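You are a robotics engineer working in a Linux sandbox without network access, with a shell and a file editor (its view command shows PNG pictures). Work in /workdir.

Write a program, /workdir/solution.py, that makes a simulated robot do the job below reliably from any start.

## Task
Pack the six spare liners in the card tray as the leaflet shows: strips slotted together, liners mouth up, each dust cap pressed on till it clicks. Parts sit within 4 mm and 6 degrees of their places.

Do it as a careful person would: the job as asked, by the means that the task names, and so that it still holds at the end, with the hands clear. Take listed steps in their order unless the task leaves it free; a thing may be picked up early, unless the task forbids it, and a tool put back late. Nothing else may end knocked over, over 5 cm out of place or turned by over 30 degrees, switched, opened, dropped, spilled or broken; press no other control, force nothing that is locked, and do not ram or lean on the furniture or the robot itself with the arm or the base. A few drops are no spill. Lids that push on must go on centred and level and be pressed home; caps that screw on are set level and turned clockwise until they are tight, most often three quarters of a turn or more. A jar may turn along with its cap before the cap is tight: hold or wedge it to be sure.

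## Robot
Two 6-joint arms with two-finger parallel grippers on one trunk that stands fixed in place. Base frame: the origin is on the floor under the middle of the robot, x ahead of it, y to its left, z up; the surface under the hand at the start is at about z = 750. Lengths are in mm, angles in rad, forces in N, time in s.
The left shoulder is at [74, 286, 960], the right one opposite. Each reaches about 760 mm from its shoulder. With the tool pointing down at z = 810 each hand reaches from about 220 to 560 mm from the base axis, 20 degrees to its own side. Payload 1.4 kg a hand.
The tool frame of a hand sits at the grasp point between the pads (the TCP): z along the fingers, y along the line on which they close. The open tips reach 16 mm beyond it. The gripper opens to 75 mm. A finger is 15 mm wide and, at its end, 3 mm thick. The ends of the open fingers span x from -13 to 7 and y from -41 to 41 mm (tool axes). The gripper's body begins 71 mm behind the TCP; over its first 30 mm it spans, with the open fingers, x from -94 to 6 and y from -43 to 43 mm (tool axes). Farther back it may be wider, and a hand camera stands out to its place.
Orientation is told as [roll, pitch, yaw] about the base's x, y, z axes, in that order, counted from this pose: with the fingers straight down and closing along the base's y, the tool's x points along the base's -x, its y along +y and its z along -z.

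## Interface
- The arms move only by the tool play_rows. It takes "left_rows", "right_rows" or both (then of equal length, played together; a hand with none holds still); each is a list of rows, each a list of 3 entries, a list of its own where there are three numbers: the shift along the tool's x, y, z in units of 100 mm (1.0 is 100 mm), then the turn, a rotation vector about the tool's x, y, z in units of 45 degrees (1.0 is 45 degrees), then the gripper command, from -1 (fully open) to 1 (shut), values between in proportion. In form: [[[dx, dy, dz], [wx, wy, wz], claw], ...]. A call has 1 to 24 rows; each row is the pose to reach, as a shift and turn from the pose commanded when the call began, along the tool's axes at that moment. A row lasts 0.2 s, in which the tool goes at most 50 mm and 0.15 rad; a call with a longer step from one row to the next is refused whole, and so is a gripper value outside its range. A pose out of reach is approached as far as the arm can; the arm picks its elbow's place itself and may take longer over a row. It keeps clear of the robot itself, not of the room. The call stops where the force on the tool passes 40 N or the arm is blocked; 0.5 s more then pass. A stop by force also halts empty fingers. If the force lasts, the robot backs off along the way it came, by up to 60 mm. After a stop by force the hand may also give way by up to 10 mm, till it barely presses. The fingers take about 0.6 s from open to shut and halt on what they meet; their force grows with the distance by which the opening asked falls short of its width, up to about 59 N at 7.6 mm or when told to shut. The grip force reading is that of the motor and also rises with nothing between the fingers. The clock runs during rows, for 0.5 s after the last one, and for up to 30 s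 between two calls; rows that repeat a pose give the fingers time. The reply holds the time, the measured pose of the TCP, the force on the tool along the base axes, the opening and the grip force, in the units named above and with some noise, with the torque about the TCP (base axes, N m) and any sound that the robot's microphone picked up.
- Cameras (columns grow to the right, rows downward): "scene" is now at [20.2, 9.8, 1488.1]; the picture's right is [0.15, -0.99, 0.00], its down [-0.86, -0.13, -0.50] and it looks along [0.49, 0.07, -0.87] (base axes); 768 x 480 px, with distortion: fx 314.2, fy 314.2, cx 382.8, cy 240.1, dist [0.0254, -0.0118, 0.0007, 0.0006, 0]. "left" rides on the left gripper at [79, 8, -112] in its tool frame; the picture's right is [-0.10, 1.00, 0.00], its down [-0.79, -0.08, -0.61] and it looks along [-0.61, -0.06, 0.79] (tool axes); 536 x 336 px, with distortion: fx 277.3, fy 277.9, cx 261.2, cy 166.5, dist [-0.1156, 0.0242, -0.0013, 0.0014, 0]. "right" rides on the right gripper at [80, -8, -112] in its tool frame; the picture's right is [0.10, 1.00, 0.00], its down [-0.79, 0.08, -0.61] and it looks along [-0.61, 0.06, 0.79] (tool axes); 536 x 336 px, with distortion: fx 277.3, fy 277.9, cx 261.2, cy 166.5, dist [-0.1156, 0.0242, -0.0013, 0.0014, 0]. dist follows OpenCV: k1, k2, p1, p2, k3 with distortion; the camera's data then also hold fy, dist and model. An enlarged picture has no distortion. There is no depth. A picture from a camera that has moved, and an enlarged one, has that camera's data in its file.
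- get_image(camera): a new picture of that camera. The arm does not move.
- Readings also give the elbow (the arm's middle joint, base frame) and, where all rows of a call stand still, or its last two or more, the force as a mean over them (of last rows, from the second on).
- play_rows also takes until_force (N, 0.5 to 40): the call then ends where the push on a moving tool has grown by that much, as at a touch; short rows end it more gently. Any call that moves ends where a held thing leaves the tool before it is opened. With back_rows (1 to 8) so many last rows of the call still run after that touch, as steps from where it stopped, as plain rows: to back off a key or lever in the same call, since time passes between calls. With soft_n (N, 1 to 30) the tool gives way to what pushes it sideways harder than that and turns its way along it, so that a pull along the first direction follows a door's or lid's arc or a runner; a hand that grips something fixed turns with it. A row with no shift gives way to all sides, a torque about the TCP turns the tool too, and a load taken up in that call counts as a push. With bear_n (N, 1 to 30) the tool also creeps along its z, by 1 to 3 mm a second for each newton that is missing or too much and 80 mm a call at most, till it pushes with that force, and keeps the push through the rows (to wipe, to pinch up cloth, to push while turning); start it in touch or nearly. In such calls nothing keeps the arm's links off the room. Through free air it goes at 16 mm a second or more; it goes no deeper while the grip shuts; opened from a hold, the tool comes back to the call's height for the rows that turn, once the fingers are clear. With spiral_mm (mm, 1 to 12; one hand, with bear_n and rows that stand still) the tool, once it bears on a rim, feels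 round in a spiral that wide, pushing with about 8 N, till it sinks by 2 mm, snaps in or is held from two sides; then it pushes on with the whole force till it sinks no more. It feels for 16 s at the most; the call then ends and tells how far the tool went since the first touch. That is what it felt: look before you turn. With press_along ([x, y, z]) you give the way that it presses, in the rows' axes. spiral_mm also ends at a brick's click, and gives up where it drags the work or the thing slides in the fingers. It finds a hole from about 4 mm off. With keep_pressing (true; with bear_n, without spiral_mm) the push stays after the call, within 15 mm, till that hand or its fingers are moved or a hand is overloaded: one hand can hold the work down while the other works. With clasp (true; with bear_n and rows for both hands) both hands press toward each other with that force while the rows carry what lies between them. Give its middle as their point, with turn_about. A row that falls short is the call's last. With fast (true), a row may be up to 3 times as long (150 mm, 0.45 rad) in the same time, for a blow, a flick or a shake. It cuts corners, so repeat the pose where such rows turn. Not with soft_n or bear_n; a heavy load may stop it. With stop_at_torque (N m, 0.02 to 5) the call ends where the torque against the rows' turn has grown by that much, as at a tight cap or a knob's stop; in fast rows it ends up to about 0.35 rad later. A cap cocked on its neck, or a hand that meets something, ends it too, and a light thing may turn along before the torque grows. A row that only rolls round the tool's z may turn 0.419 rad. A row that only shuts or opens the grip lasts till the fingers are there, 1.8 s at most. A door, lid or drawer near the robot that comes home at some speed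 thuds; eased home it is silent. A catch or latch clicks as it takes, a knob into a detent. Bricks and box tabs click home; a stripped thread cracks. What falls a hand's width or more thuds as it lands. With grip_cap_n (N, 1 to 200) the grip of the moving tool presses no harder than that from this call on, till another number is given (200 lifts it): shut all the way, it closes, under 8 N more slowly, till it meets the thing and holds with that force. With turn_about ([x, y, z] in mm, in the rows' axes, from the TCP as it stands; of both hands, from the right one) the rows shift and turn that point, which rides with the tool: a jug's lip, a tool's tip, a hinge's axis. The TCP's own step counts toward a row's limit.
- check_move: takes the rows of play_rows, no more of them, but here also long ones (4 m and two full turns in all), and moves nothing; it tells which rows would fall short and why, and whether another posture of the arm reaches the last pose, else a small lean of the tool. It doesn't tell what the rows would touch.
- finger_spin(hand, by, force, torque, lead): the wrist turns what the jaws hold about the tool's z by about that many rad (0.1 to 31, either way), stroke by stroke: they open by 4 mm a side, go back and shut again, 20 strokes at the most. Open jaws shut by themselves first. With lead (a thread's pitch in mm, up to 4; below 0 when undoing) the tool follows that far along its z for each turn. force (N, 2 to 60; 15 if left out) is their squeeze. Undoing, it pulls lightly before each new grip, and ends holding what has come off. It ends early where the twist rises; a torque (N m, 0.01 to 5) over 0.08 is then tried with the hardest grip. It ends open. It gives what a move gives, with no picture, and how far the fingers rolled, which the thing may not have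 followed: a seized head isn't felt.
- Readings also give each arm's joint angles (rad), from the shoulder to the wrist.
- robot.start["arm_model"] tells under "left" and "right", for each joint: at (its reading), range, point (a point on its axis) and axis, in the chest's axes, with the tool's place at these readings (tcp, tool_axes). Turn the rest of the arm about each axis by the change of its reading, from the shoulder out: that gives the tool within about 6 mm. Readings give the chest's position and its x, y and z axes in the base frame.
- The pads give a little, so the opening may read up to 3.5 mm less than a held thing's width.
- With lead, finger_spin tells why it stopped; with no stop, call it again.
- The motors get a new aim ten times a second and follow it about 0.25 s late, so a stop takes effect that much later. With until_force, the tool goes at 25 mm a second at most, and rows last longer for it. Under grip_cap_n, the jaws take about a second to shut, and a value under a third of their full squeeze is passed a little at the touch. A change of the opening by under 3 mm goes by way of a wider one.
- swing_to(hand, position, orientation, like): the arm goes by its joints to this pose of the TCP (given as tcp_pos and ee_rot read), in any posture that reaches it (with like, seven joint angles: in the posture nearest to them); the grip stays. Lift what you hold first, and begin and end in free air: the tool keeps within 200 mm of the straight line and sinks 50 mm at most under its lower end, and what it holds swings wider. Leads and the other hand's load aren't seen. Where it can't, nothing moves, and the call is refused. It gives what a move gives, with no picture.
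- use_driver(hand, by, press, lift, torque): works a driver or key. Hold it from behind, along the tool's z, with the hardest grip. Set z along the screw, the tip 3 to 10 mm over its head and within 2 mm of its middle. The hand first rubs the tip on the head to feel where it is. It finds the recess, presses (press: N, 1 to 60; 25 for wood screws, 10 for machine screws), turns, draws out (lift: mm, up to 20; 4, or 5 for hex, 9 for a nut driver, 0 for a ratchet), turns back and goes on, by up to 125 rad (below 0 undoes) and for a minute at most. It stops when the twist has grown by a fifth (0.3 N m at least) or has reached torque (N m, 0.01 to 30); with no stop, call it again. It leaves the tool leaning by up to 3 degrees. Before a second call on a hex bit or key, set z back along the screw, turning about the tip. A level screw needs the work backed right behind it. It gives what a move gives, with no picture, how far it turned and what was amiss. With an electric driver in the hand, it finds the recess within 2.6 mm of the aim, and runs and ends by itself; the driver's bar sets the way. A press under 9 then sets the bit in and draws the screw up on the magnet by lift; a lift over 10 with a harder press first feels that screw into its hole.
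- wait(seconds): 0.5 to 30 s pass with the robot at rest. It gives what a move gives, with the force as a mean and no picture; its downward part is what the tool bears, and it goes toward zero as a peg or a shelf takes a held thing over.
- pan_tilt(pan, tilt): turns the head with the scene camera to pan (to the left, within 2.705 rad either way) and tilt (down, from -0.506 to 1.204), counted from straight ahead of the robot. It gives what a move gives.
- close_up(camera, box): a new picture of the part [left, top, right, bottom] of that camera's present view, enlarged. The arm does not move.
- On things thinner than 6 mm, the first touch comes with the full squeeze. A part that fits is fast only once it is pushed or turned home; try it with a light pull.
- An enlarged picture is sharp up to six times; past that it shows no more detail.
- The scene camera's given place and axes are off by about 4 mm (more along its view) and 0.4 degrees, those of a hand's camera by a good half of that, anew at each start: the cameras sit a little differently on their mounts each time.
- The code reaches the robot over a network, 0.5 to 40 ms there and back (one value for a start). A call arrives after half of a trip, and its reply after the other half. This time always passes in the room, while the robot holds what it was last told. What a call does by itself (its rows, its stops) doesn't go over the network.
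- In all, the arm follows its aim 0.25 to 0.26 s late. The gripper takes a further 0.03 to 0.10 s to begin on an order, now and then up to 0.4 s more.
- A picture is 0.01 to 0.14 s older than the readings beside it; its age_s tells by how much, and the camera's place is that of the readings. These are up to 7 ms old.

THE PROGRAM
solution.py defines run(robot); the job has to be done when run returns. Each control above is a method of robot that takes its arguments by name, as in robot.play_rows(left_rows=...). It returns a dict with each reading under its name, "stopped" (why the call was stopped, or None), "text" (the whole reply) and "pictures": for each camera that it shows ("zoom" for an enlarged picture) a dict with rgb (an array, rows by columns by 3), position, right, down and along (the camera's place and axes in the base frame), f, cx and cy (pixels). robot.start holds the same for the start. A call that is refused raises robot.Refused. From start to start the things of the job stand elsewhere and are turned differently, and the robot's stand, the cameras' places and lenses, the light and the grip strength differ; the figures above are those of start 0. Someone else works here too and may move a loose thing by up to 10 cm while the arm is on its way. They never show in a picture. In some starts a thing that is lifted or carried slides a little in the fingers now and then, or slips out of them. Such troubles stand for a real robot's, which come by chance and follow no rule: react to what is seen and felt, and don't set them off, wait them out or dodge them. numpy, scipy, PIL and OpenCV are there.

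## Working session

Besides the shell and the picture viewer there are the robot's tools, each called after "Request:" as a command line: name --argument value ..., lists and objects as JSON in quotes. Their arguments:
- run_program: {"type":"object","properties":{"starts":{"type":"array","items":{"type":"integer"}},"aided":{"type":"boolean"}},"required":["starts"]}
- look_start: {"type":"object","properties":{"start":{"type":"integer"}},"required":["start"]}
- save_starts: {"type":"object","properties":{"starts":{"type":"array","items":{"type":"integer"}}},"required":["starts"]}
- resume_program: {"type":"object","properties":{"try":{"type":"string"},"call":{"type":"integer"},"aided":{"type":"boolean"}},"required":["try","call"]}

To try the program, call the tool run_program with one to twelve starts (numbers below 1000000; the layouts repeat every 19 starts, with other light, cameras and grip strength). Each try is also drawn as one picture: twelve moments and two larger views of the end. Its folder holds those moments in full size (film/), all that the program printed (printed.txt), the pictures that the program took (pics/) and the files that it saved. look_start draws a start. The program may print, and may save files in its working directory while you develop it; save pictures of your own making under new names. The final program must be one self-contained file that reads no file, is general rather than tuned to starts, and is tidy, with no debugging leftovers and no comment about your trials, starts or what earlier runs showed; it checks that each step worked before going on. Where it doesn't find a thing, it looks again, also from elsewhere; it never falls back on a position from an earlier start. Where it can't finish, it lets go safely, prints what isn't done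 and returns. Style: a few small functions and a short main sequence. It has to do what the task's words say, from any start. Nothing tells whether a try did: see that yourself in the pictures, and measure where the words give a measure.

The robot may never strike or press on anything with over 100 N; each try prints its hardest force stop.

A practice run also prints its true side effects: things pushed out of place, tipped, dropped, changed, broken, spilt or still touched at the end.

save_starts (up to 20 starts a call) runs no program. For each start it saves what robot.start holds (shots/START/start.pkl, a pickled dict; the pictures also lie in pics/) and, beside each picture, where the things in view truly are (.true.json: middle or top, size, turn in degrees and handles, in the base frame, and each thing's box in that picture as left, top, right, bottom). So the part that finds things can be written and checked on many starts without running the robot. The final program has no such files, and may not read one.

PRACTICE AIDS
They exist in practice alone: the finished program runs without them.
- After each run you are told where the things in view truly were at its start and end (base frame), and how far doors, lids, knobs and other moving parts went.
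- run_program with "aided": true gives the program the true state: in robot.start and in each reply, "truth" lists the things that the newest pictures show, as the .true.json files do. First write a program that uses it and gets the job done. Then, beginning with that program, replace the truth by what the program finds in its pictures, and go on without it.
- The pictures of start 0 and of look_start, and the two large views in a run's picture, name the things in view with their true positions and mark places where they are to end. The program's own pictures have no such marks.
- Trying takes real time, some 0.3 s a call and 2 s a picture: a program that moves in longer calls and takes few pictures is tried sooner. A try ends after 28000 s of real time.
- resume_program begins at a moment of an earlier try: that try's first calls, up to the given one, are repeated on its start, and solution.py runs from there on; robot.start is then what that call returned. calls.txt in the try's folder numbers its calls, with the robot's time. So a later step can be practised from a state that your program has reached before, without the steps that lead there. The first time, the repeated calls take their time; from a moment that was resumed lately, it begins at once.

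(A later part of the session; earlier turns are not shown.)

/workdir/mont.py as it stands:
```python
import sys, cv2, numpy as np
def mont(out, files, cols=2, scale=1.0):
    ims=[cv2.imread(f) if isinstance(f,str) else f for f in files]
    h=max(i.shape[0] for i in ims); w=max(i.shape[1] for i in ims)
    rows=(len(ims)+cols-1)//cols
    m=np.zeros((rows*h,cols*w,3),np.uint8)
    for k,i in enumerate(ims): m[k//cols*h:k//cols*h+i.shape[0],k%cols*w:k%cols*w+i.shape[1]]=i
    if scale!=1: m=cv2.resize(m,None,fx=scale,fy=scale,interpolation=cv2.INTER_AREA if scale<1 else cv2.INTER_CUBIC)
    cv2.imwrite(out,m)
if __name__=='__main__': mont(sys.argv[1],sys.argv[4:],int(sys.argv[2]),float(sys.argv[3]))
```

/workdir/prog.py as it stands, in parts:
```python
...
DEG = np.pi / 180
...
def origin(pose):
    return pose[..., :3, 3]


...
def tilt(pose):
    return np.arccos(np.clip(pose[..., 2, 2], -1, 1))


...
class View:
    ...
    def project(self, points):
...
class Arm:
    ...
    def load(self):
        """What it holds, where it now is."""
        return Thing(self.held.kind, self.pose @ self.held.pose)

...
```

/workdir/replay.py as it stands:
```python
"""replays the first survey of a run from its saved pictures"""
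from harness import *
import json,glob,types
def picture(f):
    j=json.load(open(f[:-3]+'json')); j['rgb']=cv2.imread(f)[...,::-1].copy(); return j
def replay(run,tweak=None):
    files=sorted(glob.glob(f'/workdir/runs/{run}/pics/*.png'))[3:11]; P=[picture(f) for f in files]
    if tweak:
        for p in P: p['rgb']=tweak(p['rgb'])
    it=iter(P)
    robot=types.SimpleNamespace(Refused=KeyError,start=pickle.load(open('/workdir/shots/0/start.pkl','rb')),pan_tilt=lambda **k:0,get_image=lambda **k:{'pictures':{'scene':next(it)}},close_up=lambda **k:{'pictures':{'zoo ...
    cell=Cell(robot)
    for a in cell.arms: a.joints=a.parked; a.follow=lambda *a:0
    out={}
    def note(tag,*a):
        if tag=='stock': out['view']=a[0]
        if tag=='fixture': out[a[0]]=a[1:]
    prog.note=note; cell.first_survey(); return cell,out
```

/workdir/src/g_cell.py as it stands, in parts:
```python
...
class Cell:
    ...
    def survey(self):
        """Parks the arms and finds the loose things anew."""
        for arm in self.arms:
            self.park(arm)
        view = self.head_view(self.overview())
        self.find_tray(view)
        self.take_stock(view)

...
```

View /workdir/runs/061_start239/film.png

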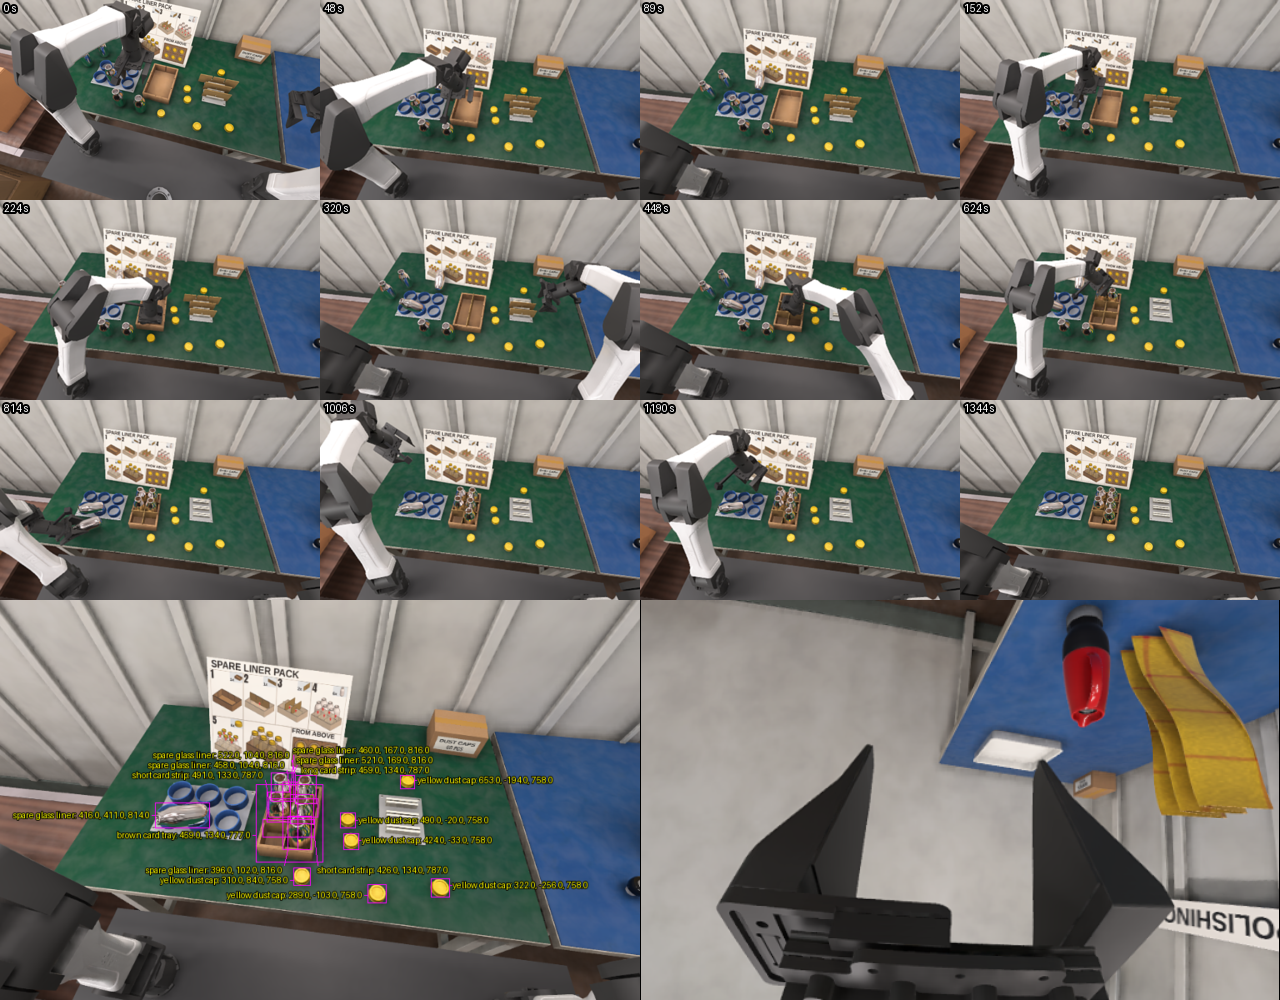

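```bash
cd /workdir && python3 - <<'EOF'
import glob,json,os
F=sorted(glob.glob(f'runs/061_start239/pics/*zoom.json'),key=lambda f:int(os.path.basename(f).split('_')[0]))[:62]
print(' '.join(os.path.basename(f).split('_')[0]+('H' if json.load(open(f))['position'][2]>1400 else 'h') for f in F))
EOF
sed -n 60,135p runs/061_start239/calls.txt | awk '{printf "%s:%s:%s ", $1,$2,substr($4,1,5)} END {print ""}'; python3 mont.py v/m239.png 2 1.0 runs/061_start239/film/02_89s.png runs/061_start239/film/03_152s.png runs/061_start239/film/04_224s.png runs/061_start239/film/05_320s.png; grep -n "def drag_tray" -A26 src/h_handling.py; grep -n "def study" -A32 src/g_cell.py
```

```text
008H 009H 010H 011H 012H 013H 014H 018h 022h 028h 031h 037h 042h 046h 053h 057h 061h 066h 070h 073h 077h 084h 103H 104H 105H 106H 107H 108H 113h 126h 133h 144h 145H 149h 156h 160h 163h 165h 168h 177h 187h 188H 190h 194h 198h 200h 202h 204h 213h 222h 223H 226h 235h 237h 245h 248h 250h 252h 255h 267h 278h 282h
60:134.5:close 61:143.1:play_ 62:147.0:play_ 63:152.1:play_ 64:153.8:play_ 65:153.8:close 66:155.6:play_ 67:157.1:play_ 68:158.9:play_ 69:161.2:play_ 70:162.2:play_ 71:163.1:play_ 72:164.1:play_ 73:165.6:play_ 74:167.2:play_ 75:169.3:play_ 76:171.5:play_ 77:173.7:play_ 78:175.8:play_ 79:178.0:play_ 80:183.2:play_ 81:183.2:close 82:183.3:close 83:183.3:close 84:183.4:close 85:183.5:close 86:183.5:close 87:198.8:play_ 88:202.7:play_ 89:204.5:play_ 90:204.5:close 91:205.9:play_ 92:207.5:play_ 93:209.2:play_ 94:211.0:play_ 95:212.7:play_ 96:217.5:play_ 97:218.8:play_ 98:220.4:play_ 99:221.9:play_ 100:224.5:play_ 101:224.5:close 102:231.3:play_ 103:235.0:play_ 104:239.1:play_ 105:242.9:play_ 106:244.6:play_ 107:244.7:close 108:246.0:play_ 109:247.7:play_ 110:249.5:play_ 111:251.0:play_ 112:251.9:play_ 113:253.5:play_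 114:256.4:play_ 115:259.6:play_ 116:261.3:play_ 117:261.4:close 118:261.6:close 119:265.1:play_ 120:267.0:play_ 121:267.0:close 122:269.1:play_ 123:270.1:play_ 124:271.1:play_ 125:272.0:play_ 126:273.8:play_ 127:279.1:play_ 128:279.1:close 129:281.7:play_ 130:287.0:play_ 131:287.1:close 132:289.8:play_ 133:292.6:play_ 134:292.6:close 135:295.0:play_ 
150:def drag_tray(cell, plan):
151-    arm, way = plan.arm, HANDLING["tray"]
152-    note("PLAN", plan)
153-    if not arm:
154-        return
155-    shut_on(arm, "tray", approach(cell, plan, way.opening, way.back))
156-    grip = inverse(cell.tray.pose) @ arm.pose
157-    try:
158-        for stride in (7, 3):
159-            arm.line_to(plan.place @ grip, stride, touching=True)
160-    finally:
161-        cell.tray.pose = levelled(arm.pose @ inverse(grip), BENCH)
162-    let_go(arm, way.release, way.back)
163-    cell.see_tray(arm)
164-
165-
166-def slide_cap(cell, plan):
167-    arm, move, back = plan.arm, origin(plan.place - plan.thing.pose), HANDLING["cap"].back
168-    end = shift(move + 10 * unit(move)) @ approach(cell, plan, 0, back)
169-    arm.line_to(end, 5, touching=True)
170-    note("slid", origin(arm.pose - end), arm.force)
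171-    plan.thing.pose = plan.place
172-    arm.line_to(shift(-6 * unit(move)) @ end @ shift(0, 0, -back), 7)
173-    cell.survey()
174-
175-
176-# ---------------------------------------------------------------- the liners and their caps
244:    def study(self, arm, liner):
245-        """Settles how a fallen liner lies, from several views of the hand."""
246-        middle, views = liner.hull(0).mean(0), []
247-        for joints in viewpoints(arm, middle, self.things(), 3):
248-            self.travel(arm, joints)
249-            views.append(arm.look(liner.hull(50)))
250-        if views:
251-            pose, score = fit_fallen_liner(views, self.things(but=liner), middle)
252-            note("study", views, pose, score)
253-            if score < 0.6:
254-                self.loose.remove(liner)
255-                raise Trouble("a fallen liner is not where it was")
256-            liner.pose = pose
257-
258-
259-def nearest_turn(pose, like):
260-    """The pose or its half turn, whichever is nearer to another."""
261-    return pose @ BOTH_WAYS[int(pose[:3, 0] @ like[:3, 0] < 0)]
262-
263-
264-# ---------------------------------------------------------------- choosing what to carry where
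265-
266-REGRIP = 2.0       # the cost of setting a thing down on the way
267-POOR_GRIP = 3.5    # the cost at which a strip is gripped anew
268-
269-
270-def arms_for(cell, thing):
271-    return [arm for arm in cell.arms if arm.held is thing] or cell.arms
272-
273-
274-def direct_carry(cell, thing, place, others):
275-    return cheapest(plan_carry(arm, thing, others, place @ turn(Z, SPINS)) for arm in arms_for(cell, thing))
276-
```

View /workdir/v/m239.png

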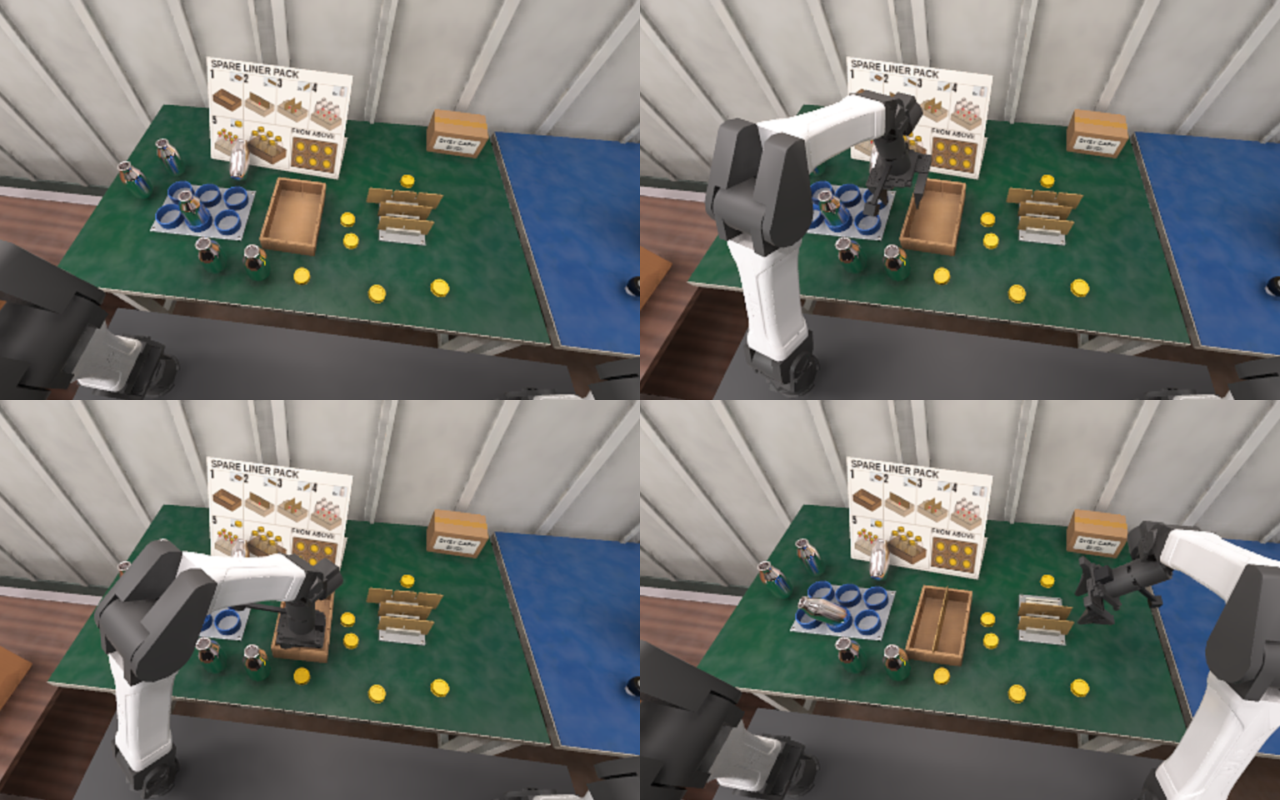

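```bash
cd /workdir && cat > r239.py <<'EOF'
from replay import *
run='061_start239'
cell,out=replay(run)
def show(): print([(t.kind,origin(t.pose).round().tolist(),round(tilt(t.pose)/DEG)) for t in cell.loose if t.kind=='liner'])
show()
def feed(ns):
    it=iter([picture(f'runs/{run}/pics/{n:03d}_zoom.png') for n in ns]); cell.robot.close_up=lambda **k:{'pictures':{'zoom':next(it)}}
feed(range(103,109)); cell.survey(); show()
v=out['view']; u=v.project(np.array([434,390,800.])).astype(int)
cv2.imwrite('v/s183.png',v.rgb[max(u[1]-260,0):u[1]+220,max(u[0]-330,0):u[0]+430,::-1])
cell.robot=None
pickle.dump((cell.head.pose,[(t.kind,t.pose) for t in cell.loose],cell.tray.pose,[(t.kind,t.pose) for t in cell.fixed]),open('r239.pkl','wb'))
EOF
time python3 r239.py; grep -n "def take_stock" -A36 src/g_cell.py; grep -n "def find_liners\|def find_standing\|def standing" -A40 src/d_survey.py
```

```text
[('liner', [312.0, 194.0, 750.0], 0), ('liner', [519.0, 596.0, 750.0], 0), ('liner', [438.0, 394.0, 756.0], 0), ('liner', [318.0, 307.0, 750.0], 0), ('liner', [615.0, 532.0, 750.0], 0), ('liner', [588.0, 327.0, 770.0], 63)]
[('liner', [318.0, 307.0, 750.0], 0), ('liner', [312.0, 194.0, 750.0], 0), ('liner', [519.0, 596.0, 750.0], 0), ('liner', [615.0, 532.0, 750.0], 0), ('liner', [589.0, 327.0, 771.0], 65), ('liner', [438.0, 394.0, 756.0], 0)]
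147:    def take_stock(self, view):
148-        """Finds the loose parts, and keeps in mind those that are now hidden."""
149-        before, self.loose = [thing for thing in self.loose if thing.kind in PROFILES], []
150-        for kind, slot in HOLDER_SLOTS:
151-            fit = Fit(view, Thing(kind, self.holder.pose @ slot), spread(20, 1, 1, 3, 0.2, 0.5), self.things())
152-            if fit.support > 0.62 and self.missing(kind) > 0:
153-                self.loose.append(Thing(kind, self.holder.pose @ slot @ shift(carry(inverse(self.holder.pose), origin(fit.pose)) * X)))
154-        self.add_parts(view)
155-        hidden = view.covered(self.things(), 8)
156-        for thing in before:
157-            if self.missing(thing.kind) > 0 and self.is_new(thing) and sample(hidden, view.project(thing.hull(0).mean(0))):
158-                self.loose.append(thing)
159-        note("stock", view, self)
160-
161-    def add_parts(self, view):
162-        """Takes note of the liners and caps that a view shows and that were not known."""
163-        for liner in find_upright_liners(view, self.things()):
164-            lip = view.project(carry(liner.pose, LINER_HEIGHT * Z))
165-            raised = view.on_plane(lip, BENCH + PLATE + LINER_HEIGHT) - LINER_HEIGHT * Z
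166-            if length(carry(self.rack.pose, RINGS + PLATE * Z) - raised).min() < 20:
167-                liner.pose = shift(raised)
168-            if length(origin(self.tray.pose @ np.array(CELLS)) - raised).min() > 35 and self.is_new(liner):
169-                self.loose.append(liner)
170-            self.packed += [Thing("liner", seat) for seat in self.free_seats("liner") if length(origin(self.tray.pose @ seat) - raised) < 12]
171-        self.loose += filter(self.is_new, find_caps(view, self.things()))
172-        self.loose += find_fallen_liners(view, self.things(), self.missing("liner"))
173-
174-    def is_new(self, thing):
175-        return not any(thing.is_like(other, 30) for other in self.loose)
176-
177-    def missing(self, kind):
178-        return len(SEATS[kind]) - sum(thing.kind == kind for thing in self.loose + self.packed + self.held)
179-
180-    def cap_offsets(self):
181-        """How far each capped liner stands off the middle of its cell, along the tray's axes."""
182-        for arm in self.arms:
183-            self.park(arm)
real	0m25.703s
user	0m24.808s
sys	0m1.202s
```

View /workdir/v/s183.png

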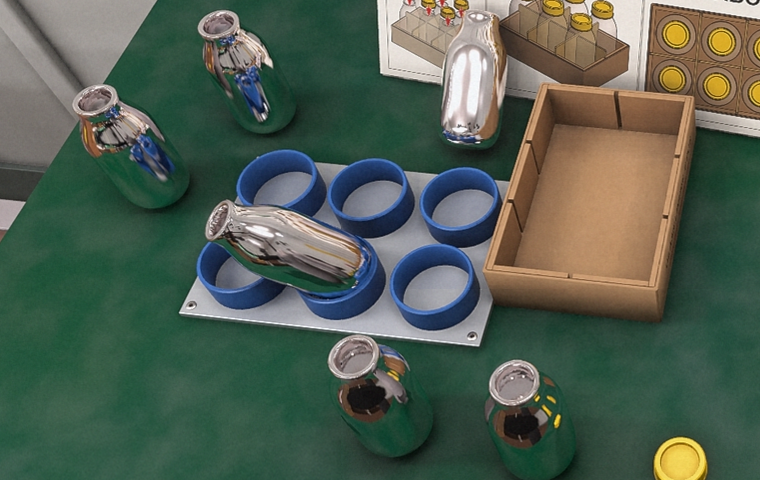

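```bash
cd /workdir && cmp solution.py runs/061_start245/solution.py && echo "solution.py is the file of the last run"; grep -n "^import\|^from" solution.py; grep -n -i "start [0-9]\|trial\|debug\|truth\|open(" solution.py | head
```

```text
solution.py is the file of the last run
6:import collections
7:import contextlib
8:import copy
9:import itertools
11:import cv2
12:import numpy as np
13:from scipy.spatial import ConvexHull
14:from scipy.spatial.transform import Rotation
```

```bash
cd /workdir && python3 - <<'EOF'
import glob,os
from mont import mont
last=lambda s:sorted(glob.glob(f'runs/061_start{s}/pics/*zoom.png'),key=lambda f:int(os.path.basename(f).split('_')[0]))[-1]
mont('v/end061.png',[last(s) for s in range(234,246) if s!=239],4,0.45)
EOF
```

```text
(no output)
```

View /workdir/v/end061.png

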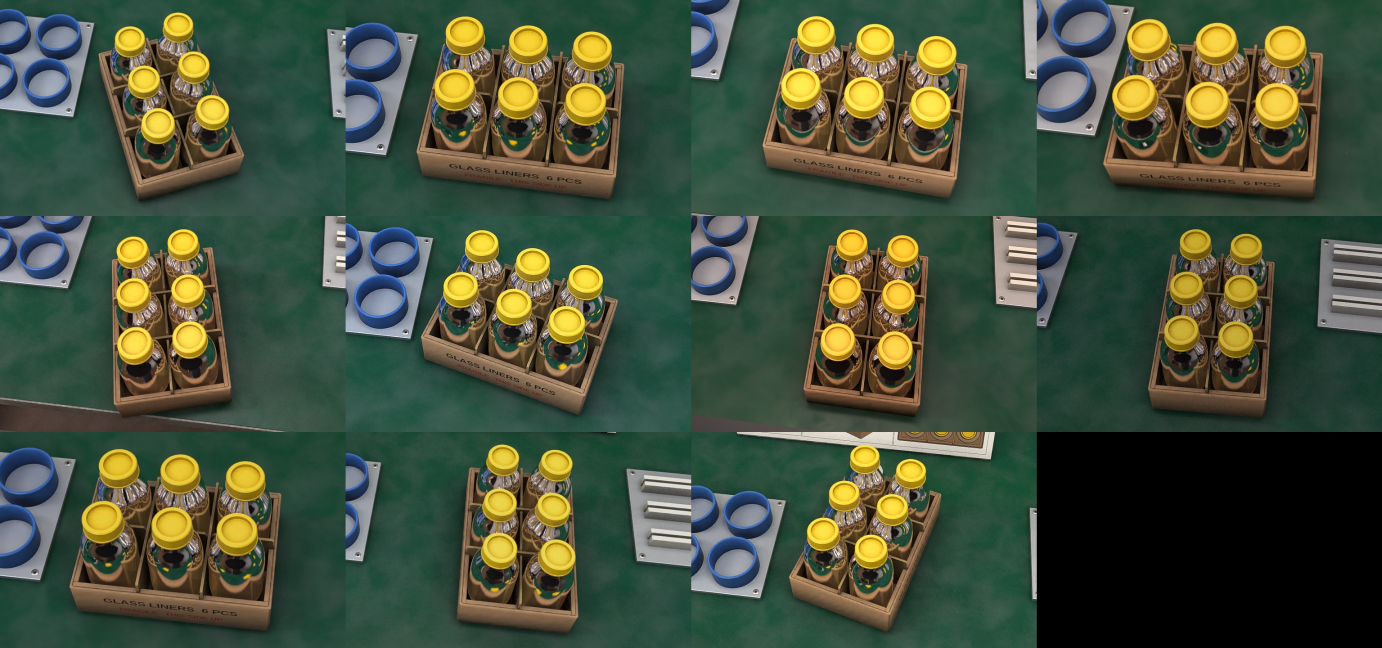

